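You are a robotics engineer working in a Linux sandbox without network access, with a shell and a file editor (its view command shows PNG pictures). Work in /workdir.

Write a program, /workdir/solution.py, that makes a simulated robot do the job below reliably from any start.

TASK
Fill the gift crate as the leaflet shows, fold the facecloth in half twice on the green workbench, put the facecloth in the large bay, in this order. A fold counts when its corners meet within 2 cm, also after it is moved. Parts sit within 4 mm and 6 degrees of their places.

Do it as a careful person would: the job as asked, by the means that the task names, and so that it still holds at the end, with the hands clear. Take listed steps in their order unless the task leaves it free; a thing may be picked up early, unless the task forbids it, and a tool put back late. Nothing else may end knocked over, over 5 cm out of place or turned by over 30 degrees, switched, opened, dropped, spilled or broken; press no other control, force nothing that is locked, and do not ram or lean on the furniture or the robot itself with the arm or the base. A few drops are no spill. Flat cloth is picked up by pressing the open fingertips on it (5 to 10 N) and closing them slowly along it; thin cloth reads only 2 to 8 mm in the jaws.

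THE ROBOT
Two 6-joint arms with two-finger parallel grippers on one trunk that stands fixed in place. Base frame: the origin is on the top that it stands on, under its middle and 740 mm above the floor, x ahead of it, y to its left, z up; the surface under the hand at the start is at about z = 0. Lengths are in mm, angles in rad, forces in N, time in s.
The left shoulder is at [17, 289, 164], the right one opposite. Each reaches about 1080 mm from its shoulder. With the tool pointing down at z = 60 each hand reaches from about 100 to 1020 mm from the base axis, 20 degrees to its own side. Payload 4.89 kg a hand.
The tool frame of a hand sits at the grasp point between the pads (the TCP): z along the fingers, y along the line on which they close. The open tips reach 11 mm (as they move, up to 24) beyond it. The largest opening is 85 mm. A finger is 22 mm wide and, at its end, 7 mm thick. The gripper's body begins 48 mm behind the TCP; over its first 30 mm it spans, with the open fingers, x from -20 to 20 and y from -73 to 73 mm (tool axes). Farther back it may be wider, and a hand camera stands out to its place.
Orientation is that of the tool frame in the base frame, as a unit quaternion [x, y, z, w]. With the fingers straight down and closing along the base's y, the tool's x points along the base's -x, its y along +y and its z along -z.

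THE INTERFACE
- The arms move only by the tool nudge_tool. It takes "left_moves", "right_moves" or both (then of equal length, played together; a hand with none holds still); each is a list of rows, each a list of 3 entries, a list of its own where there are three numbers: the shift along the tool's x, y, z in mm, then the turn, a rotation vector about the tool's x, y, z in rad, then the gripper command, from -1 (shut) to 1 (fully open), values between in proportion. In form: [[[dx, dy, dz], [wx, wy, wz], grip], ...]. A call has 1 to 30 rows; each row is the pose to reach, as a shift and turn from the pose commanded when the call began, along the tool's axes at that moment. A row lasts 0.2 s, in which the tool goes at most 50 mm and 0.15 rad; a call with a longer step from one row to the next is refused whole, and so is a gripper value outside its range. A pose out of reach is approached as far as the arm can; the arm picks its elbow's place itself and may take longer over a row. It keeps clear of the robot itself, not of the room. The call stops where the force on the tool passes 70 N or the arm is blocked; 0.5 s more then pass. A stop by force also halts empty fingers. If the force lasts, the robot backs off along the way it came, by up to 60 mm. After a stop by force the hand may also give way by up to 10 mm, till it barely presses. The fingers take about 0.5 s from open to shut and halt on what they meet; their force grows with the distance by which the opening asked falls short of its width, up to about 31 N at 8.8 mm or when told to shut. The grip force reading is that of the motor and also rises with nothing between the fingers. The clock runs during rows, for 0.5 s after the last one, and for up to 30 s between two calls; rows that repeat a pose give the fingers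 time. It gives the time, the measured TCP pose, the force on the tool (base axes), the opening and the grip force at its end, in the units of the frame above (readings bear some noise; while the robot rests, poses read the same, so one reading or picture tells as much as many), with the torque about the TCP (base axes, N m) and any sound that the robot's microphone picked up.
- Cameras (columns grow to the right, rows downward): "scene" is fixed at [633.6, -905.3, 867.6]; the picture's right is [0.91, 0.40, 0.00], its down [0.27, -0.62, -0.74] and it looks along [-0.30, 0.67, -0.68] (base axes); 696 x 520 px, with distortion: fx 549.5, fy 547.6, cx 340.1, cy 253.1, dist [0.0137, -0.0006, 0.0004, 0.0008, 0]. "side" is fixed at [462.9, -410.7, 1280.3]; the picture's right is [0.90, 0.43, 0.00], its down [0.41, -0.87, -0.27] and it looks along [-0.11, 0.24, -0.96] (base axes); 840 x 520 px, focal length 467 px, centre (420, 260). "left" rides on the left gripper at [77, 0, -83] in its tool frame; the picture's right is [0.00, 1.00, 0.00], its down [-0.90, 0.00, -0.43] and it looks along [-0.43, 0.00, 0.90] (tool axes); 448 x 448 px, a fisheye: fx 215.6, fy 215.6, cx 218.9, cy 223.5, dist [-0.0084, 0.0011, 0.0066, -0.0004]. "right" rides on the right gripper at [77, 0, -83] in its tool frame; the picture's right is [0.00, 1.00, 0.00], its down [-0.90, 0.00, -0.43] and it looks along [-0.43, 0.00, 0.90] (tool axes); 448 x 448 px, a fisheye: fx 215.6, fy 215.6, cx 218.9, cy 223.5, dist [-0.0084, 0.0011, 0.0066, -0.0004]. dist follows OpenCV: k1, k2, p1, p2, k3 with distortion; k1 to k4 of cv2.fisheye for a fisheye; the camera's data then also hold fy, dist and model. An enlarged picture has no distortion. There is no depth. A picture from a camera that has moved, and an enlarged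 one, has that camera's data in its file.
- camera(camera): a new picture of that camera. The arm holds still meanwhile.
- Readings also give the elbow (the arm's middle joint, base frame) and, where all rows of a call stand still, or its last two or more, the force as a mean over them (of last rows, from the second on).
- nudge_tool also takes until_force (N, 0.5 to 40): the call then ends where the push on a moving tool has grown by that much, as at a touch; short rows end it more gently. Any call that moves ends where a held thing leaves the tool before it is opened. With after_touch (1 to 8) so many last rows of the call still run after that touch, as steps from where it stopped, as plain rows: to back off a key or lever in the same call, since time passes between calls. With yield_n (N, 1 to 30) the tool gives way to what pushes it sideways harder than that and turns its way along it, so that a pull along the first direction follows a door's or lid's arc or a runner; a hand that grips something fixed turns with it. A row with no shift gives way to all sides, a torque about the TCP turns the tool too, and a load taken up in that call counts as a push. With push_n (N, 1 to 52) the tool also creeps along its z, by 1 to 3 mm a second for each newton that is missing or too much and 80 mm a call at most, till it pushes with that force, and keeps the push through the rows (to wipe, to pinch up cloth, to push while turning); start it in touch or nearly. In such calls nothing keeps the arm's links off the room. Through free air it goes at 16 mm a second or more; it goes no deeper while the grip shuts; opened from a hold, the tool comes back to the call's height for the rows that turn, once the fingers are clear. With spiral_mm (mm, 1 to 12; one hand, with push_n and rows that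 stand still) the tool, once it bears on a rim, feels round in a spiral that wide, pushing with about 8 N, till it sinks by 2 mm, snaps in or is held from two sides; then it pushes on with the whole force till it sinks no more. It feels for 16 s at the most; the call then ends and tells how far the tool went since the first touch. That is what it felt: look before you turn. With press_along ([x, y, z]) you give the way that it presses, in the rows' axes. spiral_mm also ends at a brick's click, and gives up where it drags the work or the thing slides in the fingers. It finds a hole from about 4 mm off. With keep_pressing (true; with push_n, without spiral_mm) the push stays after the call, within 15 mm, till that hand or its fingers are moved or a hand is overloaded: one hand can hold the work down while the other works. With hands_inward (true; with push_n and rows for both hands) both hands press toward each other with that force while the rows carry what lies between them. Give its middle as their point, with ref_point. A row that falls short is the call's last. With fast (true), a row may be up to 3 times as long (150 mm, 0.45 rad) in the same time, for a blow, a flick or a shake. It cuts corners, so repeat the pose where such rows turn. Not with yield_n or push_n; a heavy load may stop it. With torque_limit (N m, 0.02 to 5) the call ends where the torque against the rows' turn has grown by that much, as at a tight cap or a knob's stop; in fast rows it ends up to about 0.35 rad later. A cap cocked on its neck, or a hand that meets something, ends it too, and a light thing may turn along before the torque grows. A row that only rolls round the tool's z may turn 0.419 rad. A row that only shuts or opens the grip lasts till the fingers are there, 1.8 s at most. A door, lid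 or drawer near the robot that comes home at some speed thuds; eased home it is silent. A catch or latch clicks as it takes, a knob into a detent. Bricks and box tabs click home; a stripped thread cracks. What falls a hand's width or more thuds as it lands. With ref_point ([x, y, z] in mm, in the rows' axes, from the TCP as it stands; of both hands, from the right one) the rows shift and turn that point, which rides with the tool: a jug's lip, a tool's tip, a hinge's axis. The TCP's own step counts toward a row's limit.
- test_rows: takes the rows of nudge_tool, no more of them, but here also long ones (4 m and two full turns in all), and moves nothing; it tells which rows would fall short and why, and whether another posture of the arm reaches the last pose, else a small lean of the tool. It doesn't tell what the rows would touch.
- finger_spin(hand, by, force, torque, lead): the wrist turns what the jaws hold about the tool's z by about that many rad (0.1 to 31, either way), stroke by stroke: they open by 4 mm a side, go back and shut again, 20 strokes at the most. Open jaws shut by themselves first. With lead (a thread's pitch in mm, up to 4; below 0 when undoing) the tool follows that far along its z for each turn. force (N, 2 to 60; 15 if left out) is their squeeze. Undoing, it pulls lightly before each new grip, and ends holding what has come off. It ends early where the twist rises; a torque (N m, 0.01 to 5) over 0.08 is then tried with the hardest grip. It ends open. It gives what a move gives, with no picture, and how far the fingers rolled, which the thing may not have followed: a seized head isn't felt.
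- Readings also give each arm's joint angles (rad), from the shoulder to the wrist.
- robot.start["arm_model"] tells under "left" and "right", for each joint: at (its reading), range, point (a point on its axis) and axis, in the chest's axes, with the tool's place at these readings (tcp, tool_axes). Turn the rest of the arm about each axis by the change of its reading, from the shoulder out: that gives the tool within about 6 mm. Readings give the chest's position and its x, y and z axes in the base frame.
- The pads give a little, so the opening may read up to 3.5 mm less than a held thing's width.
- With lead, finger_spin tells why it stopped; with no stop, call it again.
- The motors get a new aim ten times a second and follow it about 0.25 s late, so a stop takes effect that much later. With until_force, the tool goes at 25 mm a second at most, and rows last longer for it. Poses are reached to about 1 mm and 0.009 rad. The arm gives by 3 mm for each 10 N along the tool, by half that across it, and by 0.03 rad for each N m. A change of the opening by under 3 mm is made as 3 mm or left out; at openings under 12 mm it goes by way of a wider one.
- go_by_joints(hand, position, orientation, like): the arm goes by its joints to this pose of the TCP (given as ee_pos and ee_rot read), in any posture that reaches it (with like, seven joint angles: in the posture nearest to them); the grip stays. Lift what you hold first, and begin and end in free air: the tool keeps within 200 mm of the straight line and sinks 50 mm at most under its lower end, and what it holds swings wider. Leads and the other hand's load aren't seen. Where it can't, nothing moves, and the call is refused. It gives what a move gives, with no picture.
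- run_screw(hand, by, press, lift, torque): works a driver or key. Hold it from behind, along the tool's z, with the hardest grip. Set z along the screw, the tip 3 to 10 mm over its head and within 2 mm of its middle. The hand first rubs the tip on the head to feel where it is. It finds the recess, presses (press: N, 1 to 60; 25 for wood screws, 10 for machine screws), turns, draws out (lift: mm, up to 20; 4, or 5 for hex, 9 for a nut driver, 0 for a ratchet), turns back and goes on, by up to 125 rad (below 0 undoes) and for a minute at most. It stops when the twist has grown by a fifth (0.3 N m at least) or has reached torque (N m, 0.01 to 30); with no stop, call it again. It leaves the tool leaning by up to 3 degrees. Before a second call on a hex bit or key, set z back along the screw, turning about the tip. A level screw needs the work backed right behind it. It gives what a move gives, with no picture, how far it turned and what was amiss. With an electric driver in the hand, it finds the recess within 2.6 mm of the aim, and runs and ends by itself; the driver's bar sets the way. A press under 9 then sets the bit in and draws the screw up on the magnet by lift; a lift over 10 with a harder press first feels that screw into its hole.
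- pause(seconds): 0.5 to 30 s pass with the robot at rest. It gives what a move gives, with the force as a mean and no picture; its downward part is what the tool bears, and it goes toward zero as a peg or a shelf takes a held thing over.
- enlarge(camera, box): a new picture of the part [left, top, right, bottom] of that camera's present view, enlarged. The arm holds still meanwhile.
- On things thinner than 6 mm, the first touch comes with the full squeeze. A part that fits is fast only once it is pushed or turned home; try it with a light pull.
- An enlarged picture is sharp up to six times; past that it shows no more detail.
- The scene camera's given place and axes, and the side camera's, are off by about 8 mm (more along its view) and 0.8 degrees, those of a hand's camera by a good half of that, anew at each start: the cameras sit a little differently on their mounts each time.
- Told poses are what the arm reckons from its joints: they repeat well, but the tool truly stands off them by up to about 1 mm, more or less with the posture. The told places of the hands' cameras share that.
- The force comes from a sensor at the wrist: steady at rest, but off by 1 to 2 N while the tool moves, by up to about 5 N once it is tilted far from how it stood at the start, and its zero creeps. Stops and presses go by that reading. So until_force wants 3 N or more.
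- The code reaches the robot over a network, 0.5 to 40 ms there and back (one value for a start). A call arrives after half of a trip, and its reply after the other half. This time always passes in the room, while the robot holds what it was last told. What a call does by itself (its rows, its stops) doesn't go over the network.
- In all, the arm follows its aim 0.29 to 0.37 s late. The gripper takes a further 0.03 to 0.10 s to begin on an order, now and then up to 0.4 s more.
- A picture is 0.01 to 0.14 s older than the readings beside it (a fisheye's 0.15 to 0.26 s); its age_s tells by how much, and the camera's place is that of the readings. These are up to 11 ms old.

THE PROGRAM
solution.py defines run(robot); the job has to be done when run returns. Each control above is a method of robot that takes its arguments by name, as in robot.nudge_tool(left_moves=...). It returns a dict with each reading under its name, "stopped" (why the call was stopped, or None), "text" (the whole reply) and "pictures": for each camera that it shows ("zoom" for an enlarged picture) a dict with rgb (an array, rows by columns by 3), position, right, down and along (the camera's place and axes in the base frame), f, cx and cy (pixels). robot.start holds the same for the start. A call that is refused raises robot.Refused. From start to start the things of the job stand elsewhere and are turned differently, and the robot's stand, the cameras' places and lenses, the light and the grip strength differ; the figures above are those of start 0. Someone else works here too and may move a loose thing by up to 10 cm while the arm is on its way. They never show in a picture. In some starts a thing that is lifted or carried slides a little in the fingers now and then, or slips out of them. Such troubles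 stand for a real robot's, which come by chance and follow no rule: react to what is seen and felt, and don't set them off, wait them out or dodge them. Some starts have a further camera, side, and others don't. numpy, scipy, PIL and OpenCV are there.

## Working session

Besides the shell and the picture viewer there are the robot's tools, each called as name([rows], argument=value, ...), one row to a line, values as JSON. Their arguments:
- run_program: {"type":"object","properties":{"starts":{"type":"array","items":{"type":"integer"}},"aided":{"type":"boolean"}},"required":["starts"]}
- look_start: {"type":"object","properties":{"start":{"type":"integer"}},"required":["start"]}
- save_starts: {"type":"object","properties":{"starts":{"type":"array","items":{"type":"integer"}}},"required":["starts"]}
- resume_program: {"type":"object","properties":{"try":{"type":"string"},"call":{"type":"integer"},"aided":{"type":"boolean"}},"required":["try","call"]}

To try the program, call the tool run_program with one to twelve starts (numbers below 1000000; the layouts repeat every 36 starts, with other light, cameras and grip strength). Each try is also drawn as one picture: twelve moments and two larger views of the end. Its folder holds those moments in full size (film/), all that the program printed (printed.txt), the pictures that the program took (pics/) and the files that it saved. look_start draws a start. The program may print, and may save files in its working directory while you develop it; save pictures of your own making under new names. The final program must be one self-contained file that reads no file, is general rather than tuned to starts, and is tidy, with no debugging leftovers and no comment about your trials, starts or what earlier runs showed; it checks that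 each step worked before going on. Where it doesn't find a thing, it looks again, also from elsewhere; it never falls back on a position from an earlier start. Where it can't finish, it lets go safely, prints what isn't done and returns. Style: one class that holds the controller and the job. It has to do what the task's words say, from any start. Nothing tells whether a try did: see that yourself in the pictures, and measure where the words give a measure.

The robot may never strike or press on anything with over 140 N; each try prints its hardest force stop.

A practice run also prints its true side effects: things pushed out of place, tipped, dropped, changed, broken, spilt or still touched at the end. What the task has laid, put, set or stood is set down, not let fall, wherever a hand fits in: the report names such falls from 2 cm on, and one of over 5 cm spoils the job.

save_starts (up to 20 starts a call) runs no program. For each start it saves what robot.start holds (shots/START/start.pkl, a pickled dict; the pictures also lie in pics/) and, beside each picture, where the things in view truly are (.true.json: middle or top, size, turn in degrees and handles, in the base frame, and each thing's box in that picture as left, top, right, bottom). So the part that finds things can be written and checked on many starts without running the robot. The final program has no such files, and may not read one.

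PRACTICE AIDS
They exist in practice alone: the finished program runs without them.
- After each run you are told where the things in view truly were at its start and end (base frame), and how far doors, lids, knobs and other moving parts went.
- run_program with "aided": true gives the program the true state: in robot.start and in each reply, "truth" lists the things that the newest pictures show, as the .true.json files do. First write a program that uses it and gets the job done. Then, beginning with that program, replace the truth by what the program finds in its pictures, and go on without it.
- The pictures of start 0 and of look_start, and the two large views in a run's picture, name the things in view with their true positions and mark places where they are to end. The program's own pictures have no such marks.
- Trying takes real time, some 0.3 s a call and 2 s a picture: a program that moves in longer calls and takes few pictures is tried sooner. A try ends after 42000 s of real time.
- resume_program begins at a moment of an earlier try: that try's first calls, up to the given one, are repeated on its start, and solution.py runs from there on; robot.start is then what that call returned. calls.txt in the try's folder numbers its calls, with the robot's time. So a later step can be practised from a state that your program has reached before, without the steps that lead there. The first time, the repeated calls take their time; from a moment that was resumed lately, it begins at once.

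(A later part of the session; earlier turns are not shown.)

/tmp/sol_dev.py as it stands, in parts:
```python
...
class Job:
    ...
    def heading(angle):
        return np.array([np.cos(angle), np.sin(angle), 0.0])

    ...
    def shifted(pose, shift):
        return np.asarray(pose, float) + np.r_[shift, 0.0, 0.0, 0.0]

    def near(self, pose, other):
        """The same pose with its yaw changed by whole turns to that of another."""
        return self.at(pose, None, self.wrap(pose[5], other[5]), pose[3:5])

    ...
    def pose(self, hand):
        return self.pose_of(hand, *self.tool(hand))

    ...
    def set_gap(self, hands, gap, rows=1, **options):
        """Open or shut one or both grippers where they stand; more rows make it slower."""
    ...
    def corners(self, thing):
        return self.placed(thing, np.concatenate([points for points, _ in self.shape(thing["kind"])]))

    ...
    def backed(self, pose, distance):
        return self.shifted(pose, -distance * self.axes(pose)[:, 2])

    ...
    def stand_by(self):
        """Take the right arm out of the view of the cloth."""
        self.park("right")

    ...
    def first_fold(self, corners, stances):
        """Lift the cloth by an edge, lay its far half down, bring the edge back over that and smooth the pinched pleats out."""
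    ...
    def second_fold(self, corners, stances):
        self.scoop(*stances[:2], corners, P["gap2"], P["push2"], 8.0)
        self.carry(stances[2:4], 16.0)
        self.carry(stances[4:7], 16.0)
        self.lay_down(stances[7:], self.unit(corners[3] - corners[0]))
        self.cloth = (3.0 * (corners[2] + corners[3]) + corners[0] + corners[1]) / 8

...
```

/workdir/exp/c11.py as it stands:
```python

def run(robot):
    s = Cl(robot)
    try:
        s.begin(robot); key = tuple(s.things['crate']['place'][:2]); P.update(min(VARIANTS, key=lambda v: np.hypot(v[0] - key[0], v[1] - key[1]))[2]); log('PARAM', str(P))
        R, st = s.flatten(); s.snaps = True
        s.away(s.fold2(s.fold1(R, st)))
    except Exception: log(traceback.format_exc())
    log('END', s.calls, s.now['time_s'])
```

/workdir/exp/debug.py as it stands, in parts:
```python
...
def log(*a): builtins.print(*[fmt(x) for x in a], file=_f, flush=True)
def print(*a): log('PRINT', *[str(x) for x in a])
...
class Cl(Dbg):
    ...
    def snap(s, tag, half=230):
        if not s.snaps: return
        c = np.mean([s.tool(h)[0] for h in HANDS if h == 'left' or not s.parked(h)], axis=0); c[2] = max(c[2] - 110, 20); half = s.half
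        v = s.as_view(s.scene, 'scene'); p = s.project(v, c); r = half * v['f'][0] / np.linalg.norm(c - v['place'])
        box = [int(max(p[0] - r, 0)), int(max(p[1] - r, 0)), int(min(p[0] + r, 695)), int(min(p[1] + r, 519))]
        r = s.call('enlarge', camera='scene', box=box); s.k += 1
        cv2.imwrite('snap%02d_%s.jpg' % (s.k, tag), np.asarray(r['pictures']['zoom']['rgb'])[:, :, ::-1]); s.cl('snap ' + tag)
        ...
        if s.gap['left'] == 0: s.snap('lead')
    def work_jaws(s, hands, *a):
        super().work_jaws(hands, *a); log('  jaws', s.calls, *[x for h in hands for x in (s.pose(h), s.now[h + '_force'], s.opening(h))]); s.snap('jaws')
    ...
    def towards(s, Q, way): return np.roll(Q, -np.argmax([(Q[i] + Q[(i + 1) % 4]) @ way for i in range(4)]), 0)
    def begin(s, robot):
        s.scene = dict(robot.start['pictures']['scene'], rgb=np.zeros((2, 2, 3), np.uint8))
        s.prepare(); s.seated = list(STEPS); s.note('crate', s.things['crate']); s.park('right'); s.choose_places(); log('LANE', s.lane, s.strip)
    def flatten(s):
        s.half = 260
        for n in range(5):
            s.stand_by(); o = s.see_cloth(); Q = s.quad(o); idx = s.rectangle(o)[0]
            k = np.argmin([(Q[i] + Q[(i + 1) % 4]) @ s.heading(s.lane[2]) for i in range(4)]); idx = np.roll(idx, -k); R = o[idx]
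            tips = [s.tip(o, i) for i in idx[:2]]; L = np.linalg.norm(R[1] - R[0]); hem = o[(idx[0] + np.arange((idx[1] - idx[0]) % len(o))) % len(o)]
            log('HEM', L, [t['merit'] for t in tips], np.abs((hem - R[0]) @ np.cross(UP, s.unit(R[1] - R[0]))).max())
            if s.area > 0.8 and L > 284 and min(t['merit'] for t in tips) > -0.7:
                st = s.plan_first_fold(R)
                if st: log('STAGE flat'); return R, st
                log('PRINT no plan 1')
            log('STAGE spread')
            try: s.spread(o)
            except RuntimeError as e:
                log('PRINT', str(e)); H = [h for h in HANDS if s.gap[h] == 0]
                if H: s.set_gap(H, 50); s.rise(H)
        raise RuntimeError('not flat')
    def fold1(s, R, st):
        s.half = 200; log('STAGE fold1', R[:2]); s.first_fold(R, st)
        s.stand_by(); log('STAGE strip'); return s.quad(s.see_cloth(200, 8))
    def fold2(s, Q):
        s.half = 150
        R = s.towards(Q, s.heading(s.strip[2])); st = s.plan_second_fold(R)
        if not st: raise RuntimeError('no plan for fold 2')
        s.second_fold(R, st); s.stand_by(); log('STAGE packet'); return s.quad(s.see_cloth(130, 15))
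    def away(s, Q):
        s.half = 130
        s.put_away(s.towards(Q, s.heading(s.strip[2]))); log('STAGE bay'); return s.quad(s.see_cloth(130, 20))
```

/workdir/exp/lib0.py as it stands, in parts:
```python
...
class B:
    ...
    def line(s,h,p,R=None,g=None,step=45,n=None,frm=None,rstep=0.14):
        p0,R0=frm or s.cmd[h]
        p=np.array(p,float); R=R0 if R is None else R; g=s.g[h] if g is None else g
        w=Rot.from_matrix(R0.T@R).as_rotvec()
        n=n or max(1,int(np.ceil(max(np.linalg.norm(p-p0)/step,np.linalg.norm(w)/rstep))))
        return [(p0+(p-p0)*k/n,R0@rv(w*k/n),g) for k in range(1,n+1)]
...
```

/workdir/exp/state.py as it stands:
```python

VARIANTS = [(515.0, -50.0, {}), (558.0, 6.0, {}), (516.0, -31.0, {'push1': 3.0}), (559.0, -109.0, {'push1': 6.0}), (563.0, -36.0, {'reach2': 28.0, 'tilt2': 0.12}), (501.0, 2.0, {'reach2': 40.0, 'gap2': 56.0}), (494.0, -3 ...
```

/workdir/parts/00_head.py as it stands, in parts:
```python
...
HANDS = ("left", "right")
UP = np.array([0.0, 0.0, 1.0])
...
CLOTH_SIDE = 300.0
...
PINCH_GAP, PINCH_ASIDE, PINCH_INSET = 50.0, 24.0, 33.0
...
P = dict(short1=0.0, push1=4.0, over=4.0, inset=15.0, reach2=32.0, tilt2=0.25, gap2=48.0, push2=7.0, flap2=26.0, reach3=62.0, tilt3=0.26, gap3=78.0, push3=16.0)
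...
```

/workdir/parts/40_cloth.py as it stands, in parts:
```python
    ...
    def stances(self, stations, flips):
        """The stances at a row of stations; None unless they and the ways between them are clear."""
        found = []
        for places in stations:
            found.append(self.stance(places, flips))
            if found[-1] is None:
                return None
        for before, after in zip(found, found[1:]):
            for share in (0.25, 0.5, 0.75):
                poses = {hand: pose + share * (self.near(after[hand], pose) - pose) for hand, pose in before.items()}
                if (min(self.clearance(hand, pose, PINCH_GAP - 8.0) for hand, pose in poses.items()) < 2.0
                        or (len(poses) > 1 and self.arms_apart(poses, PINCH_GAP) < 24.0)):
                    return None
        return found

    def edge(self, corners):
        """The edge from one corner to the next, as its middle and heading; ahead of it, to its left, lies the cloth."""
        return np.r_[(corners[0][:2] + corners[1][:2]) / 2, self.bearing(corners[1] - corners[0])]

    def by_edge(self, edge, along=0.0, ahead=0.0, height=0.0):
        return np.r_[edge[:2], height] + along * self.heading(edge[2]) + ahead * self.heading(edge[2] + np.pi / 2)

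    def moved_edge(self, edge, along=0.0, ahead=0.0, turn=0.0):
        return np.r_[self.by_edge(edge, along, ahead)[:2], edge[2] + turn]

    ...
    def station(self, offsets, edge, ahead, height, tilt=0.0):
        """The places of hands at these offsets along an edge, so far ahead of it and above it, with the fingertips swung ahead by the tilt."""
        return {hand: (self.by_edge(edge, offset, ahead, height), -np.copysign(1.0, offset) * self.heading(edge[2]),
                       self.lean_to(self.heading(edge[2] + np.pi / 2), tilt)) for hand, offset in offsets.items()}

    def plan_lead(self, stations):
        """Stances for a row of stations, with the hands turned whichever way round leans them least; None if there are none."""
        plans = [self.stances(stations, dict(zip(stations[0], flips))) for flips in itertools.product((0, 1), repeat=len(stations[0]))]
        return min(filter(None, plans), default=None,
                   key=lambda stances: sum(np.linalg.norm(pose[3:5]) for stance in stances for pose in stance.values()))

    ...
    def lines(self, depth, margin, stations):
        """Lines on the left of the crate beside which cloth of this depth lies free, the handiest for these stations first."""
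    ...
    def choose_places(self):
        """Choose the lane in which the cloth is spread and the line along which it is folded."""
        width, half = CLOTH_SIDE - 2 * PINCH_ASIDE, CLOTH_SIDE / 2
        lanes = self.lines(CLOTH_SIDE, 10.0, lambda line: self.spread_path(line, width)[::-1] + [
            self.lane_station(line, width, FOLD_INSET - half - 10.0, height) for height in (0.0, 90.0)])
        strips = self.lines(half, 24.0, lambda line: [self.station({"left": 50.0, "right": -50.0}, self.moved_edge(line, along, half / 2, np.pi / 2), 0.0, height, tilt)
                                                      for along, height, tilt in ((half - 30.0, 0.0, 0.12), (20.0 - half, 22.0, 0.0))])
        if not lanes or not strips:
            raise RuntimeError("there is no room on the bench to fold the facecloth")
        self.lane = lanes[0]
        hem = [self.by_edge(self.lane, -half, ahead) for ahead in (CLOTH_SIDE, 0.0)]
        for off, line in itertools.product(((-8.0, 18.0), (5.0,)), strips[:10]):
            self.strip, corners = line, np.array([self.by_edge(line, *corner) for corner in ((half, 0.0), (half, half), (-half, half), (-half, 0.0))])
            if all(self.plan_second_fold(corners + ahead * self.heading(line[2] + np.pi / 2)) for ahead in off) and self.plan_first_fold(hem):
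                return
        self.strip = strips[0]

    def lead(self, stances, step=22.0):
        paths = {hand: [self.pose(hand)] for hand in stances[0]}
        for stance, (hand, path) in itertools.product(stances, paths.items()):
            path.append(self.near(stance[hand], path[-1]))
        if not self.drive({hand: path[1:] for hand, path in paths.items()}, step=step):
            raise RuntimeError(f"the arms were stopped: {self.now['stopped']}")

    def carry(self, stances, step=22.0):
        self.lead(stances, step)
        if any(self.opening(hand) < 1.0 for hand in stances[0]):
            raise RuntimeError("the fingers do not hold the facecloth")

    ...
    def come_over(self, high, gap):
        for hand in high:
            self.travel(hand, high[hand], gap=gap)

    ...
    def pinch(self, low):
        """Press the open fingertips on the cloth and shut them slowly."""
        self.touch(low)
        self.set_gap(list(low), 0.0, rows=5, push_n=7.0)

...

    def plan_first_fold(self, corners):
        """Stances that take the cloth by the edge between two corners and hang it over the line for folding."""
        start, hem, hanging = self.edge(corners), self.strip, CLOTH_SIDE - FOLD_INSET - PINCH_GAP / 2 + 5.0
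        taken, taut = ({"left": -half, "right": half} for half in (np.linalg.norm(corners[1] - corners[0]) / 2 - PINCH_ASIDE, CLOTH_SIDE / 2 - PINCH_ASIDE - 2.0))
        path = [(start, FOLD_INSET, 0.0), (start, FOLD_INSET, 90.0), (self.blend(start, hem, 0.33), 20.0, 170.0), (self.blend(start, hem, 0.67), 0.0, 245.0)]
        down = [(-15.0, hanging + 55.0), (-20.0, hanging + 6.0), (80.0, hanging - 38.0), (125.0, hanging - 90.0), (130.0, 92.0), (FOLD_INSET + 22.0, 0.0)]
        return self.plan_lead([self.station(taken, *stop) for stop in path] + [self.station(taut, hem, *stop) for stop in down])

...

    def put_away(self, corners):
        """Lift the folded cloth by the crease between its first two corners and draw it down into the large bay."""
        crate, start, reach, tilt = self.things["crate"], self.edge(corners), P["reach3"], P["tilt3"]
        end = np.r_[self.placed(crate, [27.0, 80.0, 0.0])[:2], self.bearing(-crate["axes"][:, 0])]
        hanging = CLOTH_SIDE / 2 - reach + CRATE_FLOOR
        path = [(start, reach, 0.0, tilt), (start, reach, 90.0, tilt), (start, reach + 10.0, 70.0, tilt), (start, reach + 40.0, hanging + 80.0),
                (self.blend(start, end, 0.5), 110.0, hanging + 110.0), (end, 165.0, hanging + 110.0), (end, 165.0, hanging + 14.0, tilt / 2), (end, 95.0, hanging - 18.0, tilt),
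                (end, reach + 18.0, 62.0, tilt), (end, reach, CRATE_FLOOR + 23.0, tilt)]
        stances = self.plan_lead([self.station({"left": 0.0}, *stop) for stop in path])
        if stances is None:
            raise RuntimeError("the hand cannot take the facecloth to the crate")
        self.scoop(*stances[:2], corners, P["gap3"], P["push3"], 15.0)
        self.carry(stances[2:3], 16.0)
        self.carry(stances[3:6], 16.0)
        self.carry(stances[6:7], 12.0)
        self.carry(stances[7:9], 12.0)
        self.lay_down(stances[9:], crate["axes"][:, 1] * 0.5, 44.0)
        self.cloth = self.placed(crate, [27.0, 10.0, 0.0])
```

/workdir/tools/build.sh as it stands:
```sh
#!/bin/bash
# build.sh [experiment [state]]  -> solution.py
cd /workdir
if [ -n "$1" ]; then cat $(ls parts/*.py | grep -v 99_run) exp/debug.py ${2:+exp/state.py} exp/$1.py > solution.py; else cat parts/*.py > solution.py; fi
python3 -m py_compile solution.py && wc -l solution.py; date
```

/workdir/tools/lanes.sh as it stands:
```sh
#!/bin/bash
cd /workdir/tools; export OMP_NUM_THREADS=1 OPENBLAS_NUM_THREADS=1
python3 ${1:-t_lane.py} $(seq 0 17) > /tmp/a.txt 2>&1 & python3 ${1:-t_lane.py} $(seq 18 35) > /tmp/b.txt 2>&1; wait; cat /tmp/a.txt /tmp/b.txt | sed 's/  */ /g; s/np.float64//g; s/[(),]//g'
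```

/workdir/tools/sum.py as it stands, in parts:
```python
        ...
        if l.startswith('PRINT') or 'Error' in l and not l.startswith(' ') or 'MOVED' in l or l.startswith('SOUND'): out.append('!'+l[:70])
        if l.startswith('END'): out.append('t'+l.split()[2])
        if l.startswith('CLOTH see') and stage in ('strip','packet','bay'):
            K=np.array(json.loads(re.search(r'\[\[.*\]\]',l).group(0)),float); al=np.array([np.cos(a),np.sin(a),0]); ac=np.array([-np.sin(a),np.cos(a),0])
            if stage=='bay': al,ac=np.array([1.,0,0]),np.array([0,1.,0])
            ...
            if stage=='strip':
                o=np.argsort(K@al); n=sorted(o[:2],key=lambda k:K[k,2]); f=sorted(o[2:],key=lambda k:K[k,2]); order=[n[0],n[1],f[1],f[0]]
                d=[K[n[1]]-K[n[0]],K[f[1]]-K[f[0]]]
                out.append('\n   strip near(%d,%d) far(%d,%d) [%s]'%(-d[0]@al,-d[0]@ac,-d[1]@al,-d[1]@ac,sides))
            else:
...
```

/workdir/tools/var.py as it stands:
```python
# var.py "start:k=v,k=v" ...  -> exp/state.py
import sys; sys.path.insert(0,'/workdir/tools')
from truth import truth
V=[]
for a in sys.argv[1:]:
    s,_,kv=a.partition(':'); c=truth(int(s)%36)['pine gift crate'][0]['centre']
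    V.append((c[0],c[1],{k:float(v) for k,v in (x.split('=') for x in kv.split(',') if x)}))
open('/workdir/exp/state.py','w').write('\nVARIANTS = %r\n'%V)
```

View /workdir/view/a.png

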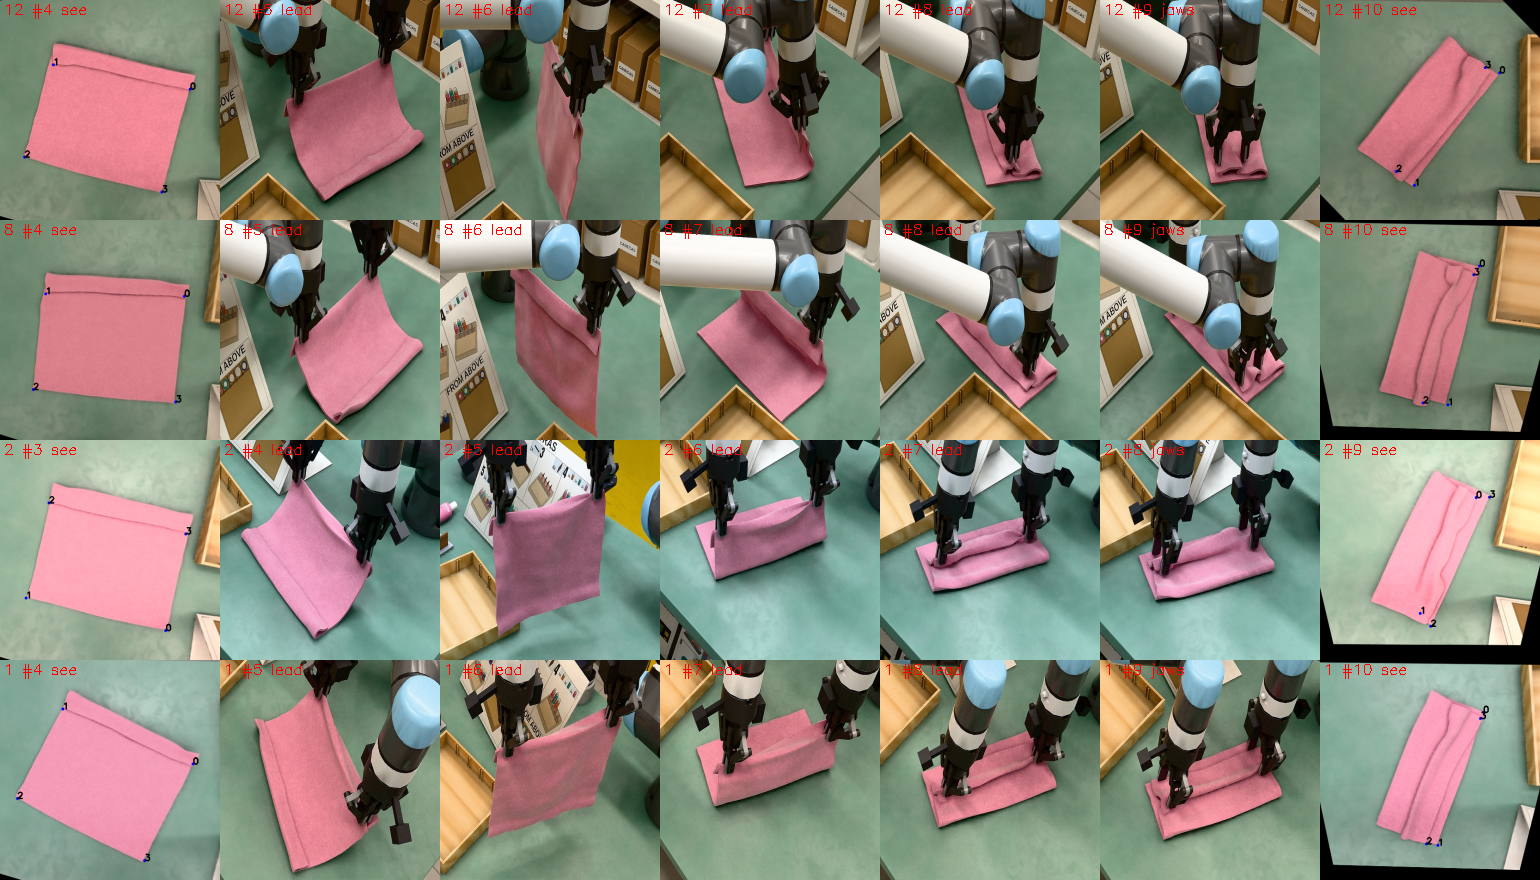

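```bash
cd /workdir
cp parts/40_cloth.py exp/40_cloth_035.txt
python3 - <<'E'
p='parts/40_cloth.py'; t=open(p).read()
t=t.replace('''            for share in (0.25, 0.5, 0.75):
                poses = {hand: pose + share * (self.near(after[hand], pose) - pose) for hand, pose in before.items()}
''','''            if any(abs(after[hand][5] - pose[5]) > np.pi for hand, pose in before.items()):
                return None
            for share in (0.25, 0.5, 0.75):
                poses = {hand: pose + share * (after[hand] - pose) for hand, pose in before.items()}
''')
a=t.index("        strips = self.lines("); b=t.index("    def lead(self")
t=t[:a]+'''        if not lanes:
            raise RuntimeError("there is no room on the bench to fold the facecloth")
        self.lane = lanes[0]

'''+t[b:]
a=t.index("    def plan_first_fold("); b=t.index("    def put_away(")
t=t[:a]+'''    def plan_fold(self, crease, offsets, line, gap, tilt, low):
        """Stances that pinch the cloth on the line of a crease, lift it till its halves hang together, and draw them down from a line."""
        length = CLOTH_SIDE / 2 - gap / 2 + 5.0
        path = [(crease, 0.0, 0.0), (crease, 0.0, 90.0), (crease, 0.0, length + 25.0), (line, -25.0, length + 30.0, -tilt), (line, -20.0, length + 6.0, -tilt),
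                (line, 0.42 * length, 0.79 * length, -tilt), (line, 0.73 * length, 0.48 * length, -tilt), (line, length - 6.0, low, -tilt)]
        return self.plan_lead([self.station(offsets, *stop) for stop in path])

    def fold(self, stances, gap, opening):
        self.come_over(stances[1], gap)
        self.pinch(stances[0])
        self.carry(stances[1:2], 16.0)
        self.carry(stances[2:4], 16.0)
        self.carry(stances[4:6], 14.0)
        self.carry(stances[6:], 14.0)
        self.set_gap(HANDS, opening, rows=3)
        self.lead([{hand: self.shifted(self.backed(self.pose(hand), back), UP * rise) for hand in HANDS} for back, rise in ((35.0, 0.0), (45.0, 70.0))], 16.0)

    def plan_first_fold(self, corners):
        half = np.linalg.norm(corners[1] - corners[0]) / 2 - PINCH_ASIDE
        crease = self.moved_edge(self.edge(corners), 0.0, CLOTH_SIDE / 2 - P["off1"], P["skew"] / half)
        return self.plan_fold(crease, {"left": -half, "right": half}, self.moved_edge(self.lane, -CLOTH_SIDE / 4, CLOTH_SIDE / 2, -np.pi / 2), P["gap1"], P["tilt1"], 20.0)

    def plan_second_fold(self, corners):
        hem = self.edge(corners)
        width = np.mean([(corner - self.by_edge(hem)) @ self.heading(hem[2] + np.pi / 2) for corner in corners[2:]])
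        crease = self.moved_edge(hem, -P["off2"], width / 2, -np.pi / 2)
        for tilt, order in itertools.product((P["tilt2"], P["tilt2"] - 0.2, P["tilt2"] - 0.4), (1.0, -1.0)):
            offsets = {"left": order * (width / 2 - PINCH_ASIDE), "right": order * (PINCH_ASIDE - width / 2)}
            stances = self.plan_fold(crease, offsets, self.moved_edge(self.lane, 0.0, CLOTH_SIDE / 2 + 25.0, np.pi), P["gap2"], tilt, 26.0)
            if stances:
                return stances
        return None

'''+t[b:]
open(p,'w').write(t)
import re
p='parts/00_head.py'; t=open(p).read()
t=re.sub(r'\nP = .*','\nP = dict(off1=4.0, skew=0.0, gap1=50.0, tilt1=0.4, off2=7.0, gap2=66.0, tilt2=0.7, reach3=62.0, tilt3=0.26, gap3=78.0, push3=16.0)',t)
open(p,'w').write(t)
p='tools/t_lane.py'; t=open(p).read()
a=t.index("    f2=[")
t=t[:a]+'''    S2=np.array([j.by_edge(j.lane,x,y) for x,y in ((-70,300),(-70,0),(75,0),(75,300))]); f2=j.plan_second_fold(S2)
    print(s,j.lane.round(1),'spread',out,'f1',f1,'f2',f2 and [f2[k][h][3:5].round(1) for k in (0,-1) for h in ('left','right')]+[int(f2[0]['left'][0]<f2[0]['right'][0])],'%.0f'%t1,flush=True)
'''
open(p,'w').write(t)
E
grep -n "def backed" -A4 parts/*.py; tools/build.sh; tools/lanes.sh
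```

```text
parts/35_parts.py:34:    def backed(self, pose, distance):
parts/35_parts.py-35-        return self.shifted(pose, -distance * self.axes(pose)[:, 2])
parts/35_parts.py-36-
parts/35_parts.py-37-    def plan_pick(self, name, hands=HANDS[::-1]):
parts/35_parts.py-38-        """The best hand, grip and opening for a loose part, and how much room they leave."""
1836 solution.py
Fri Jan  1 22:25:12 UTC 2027
0 [460. 130. 0.] spread [1 1 180] f1 [1 1 1] f2 [array[ 0.  -0.3] array[0. 0.] array[ 0.4 -0. ] array[0.7 0.1] 1] 3
1 [460. 241. -0.4] spread [1 1 235] f1 [1 1 1] f2 None 5
2 [420. 149. -0.2] spread [1 1 180] f1 [1 1 1] f2 [array[0.1 0.3] array[-0.1 -0.4] array[0.3 0.4] array[ 0.5 -0.2] 0] 3
3 [480. 91. -0.2] spread [1 1 200] f1 [1 1 1] f2 [array[-0.1 -0.3] array[0. 0.] array[ 0.4 -0.2] array[ 0.7 -0.1] 1] 6
4 [480. 258. -0.2] spread [1 1 200] f1 [1 1 1] f2 None 5
8 [440. 149. 0.] spread [1 1 185] f1 [1 1 1] f2 [array[-0.  0.3] array[ 0.  -0.4] array[0.4 0.4] array[ 0.7 -0.2] 0] 6
9 [440. 207. -0.2] spread [1 1 205] f1 [1 1 1] f2 [array[0.1 0.4] array[-0.1 -0.3] array[0.5 0.4] array[ 0.7 -0.3] 0] 3
10 [420. 241. -0.6] spread [1 0 245] f1 [1 1 1] f2 None 5
11 [400. 117. -0.2] spread [1 1 210] f1 [1 1 1] f2 [array[-0.  -0.1] array[0.  0.1] array[ 0.4 -0.2] array[ 0.7 -0.1] 1] 3
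12 [420. 168. -0.2] spread [1 1 205] f1 [1 1 1] f2 [array[0.1 0.4] array[-0.1 -0.3] array[0.5 0.2] array[ 0.2 -0.3] 0] 3
14 [420. 164. -0.2] spread [1 1 205] f1 [1 1 1] f2 [array[0.1 0.4] array[-0.1 -0.3] array[0.5 0.2] array[ 0.2 -0.3] 0] 3
15 [500. 191. 0.] spread [1 1 175] f1 [1 1 1] f2 [array[-0.  0.3] array[ 0.  -0.4] array[0.4 0.4] array[ 0.4 -0.3] 0] 5
16 [460. 178. 0.] spread [1 1 200] f1 [1 1 1] f2 [array[-0.  0.3] array[ 0.  -0.4] array[0.4 0.4] array[ 0.7 -0.2] 0] 5
17 [420. 93. -0.4] spread [1 1 235] f1 [1 1 1] f2 [array[-0.1 -0.1] array[0. 0.] array[ 0.6 -0.4] array[ 0.7 -0.1] 1] 5
18 [500. 187. 0.] spread [1 1 180] f1 [1 1 1] f2 [array[-0.  0.3] array[ 0.  -0.4] array[0.4 0.3] array[ 0.7 -0.3] 0] 5
19 [460. 213. -0.2] spread [1 1 220] f1 [1 1 1] f2 [array[0.1 0.3] array[-0.1 -0.4] array[0.8 0.4] array[ 0.4 -0.2] 0] 5
22 [460. 130. 0.] spread [1 1 190] f1 [1 1 1] f2 [array[ 0.  -0.3] array[0. 0.] array[ 0.4 -0. ] array[0.7 0.1] 1] 6
23 [460. 210. 0.] spread [1 1 170] f1 [1 1 1] f2 [array[-0.  0.4] array[ 0.  -0.3] array[0.4 0.4] array[ 0.4 -0.3] 0] 3
24 [480. 160. 0.] spread [1 1 170] f1 [1 1 1] f2 [array[ 0.  -0.3] array[0. 0.] array[ 0.4 -0.3] array[0.4 0.1] 1] 5
25 [420. 156. -0.2] spread [1 1 200] f1 [1 1 1] f2 [array[0.1 0.4] array[-0.1 -0.3] array[0.5 0.4] array[ 0.7 -0.3] 0] 3
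26 [500. 110. -0.2] spread [1 1 205] f1 [1 1 1] f2 [array[-0.1 -0.3] array[0. 0.] array[ 0.4 -0.2] array[ 0.7 -0.1] 1] 6
28 [480. 190. -0.2] spread [1 1 200] f1 [1 1 1] f2 [array[0.1 0.3] array[-0.1 -0.4] array[0.5 0.4] array[ 0.7 -0.3] 0] 5
29 [420. 112. -0.2] spread [1 1 200] f1 [1 1 1] f2 [array[-0.  -0.1] array[0.  0.1] array[ 0.7 -0.3] array[0.5 0.2] 1] 6
30 [420. 95. -0.2] spread [1 1 205] f1 [1 1 1] f2 [array[-0.  -0.1] array[0.  0.1] array[ 0.4 -0.2] array[ 0.7 -0.1] 1] 3
31 [460. 196. -0.2] spread [1 1 185] f1 [1 1 1] f2 [array[0.1 0.3] array[-0.1 -0.4] array[0.5 0.4] array[ 0.7 -0.3] 0] 5
33 [420. 120. -0.2] spread [1 1 205] f1 [1 1 1] f2 [array[-0.  -0.1] array[0.  0.1] array[ 0.4 -0.2] array[ 0.7 -0.1] 1] 6
34 [460. 184. -0.2] spread [1 1 200] f1 [1 1 1] f2 [array[0.1 0.3] array[-0.1 -0.4] array[0.5 0.2] array[ 0.2 -0.3] 0] 5
35 [480. 166. 0.] spread [1 1 170] f1 [1 1 1] f2 [array[-0.  0.3] array[ 0.  -0.4] array[0.4 0.4] array[ 0.4 -0.3] 0] 5
```

```bash
cd /workdir; python3 - <<'E'
p='exp/debug.py'; t=open(p).read()
t=t.replace("log('LANE', s.lane, s.strip)","log('LANE', s.lane, s.lane)")
t=t.replace("if s.area > 0.8 and L > 284 and min(t['merit'] for t in tips) > -0.7:","if s.area > 0.68 and L > 288 and min(t['merit'] for t in tips) > -0.4:")
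t=t.replace("s.half = 200; log('STAGE fold1', R[:2]); s.first_fold(R, st)","s.half = 190; log('STAGE fold1', R[:2]); s.fold(st, P['gap1'], 30.0); s.cloth = s.by_edge(s.lane, 0.0, 150.0)")
t=t.replace("R = s.towards(Q, s.heading(s.strip[2])); st = s.plan_second_fold(R)","R = s.towards(Q, -s.heading(s.lane[2])); st = s.plan_second_fold(R)")
t=t.replace("s.second_fold(R, st); s.stand_by()","log('TILT', *[st[-1][h][3:5] @ s.heading(s.lane[2])[:2] for h in HANDS]); s.fold(st, P['gap2'], 44.0); s.cloth = s.by_edge(s.lane, 0.0, 100.0); s.stand_by()")
t=t.replace("    def work_jaws(s, hands, *a):","    def pinch(s, low):\n        super().pinch(low); s.snap('pinch')\n    def work_jaws(s, hands, *a):")
open(p,'w').write(t)
p='exp/c11.py'; t=open(p).read()
t=t.replace("s.away(s.fold2(s.fold1(R, st)))","s.fold2(s.fold1(R, st))")
open(p,'w').write(t)
p='tools/sum.py'; t=open(p).read()
t=t.replace("al=np.array([np.cos(a),np.sin(a),0]); ac=np.array([-np.sin(a),np.cos(a),0])","ac=np.array([np.cos(a),np.sin(a),0]); al=-np.array([-np.sin(a),np.cos(a),0])")
t=t.replace("order=[n[0],n[1],f[1],f[0]]","order=[f[1],f[0],n[0],n[1]]").replace("strip near(%d,%d) far(%d,%d)","strip T-B left(%d,%d) right(%d,%d)")
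t=t.replace("        if l.startswith('END')","        if l.startswith('TILT'): out.append(l)\n        if l.startswith('END')")
open(p,'w').write(t)
E
python3 tools/var.py 0 2:gap1=66,gap2=80 3:gap2=52 8:skew=3 11:skew=-3 22:gap1=40,tilt1=0.6 29:gap2=80 30:tilt1=0.2,off1=6; tools/build.sh c11 state
```

```text
1979 solution.py
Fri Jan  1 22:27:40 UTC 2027
```

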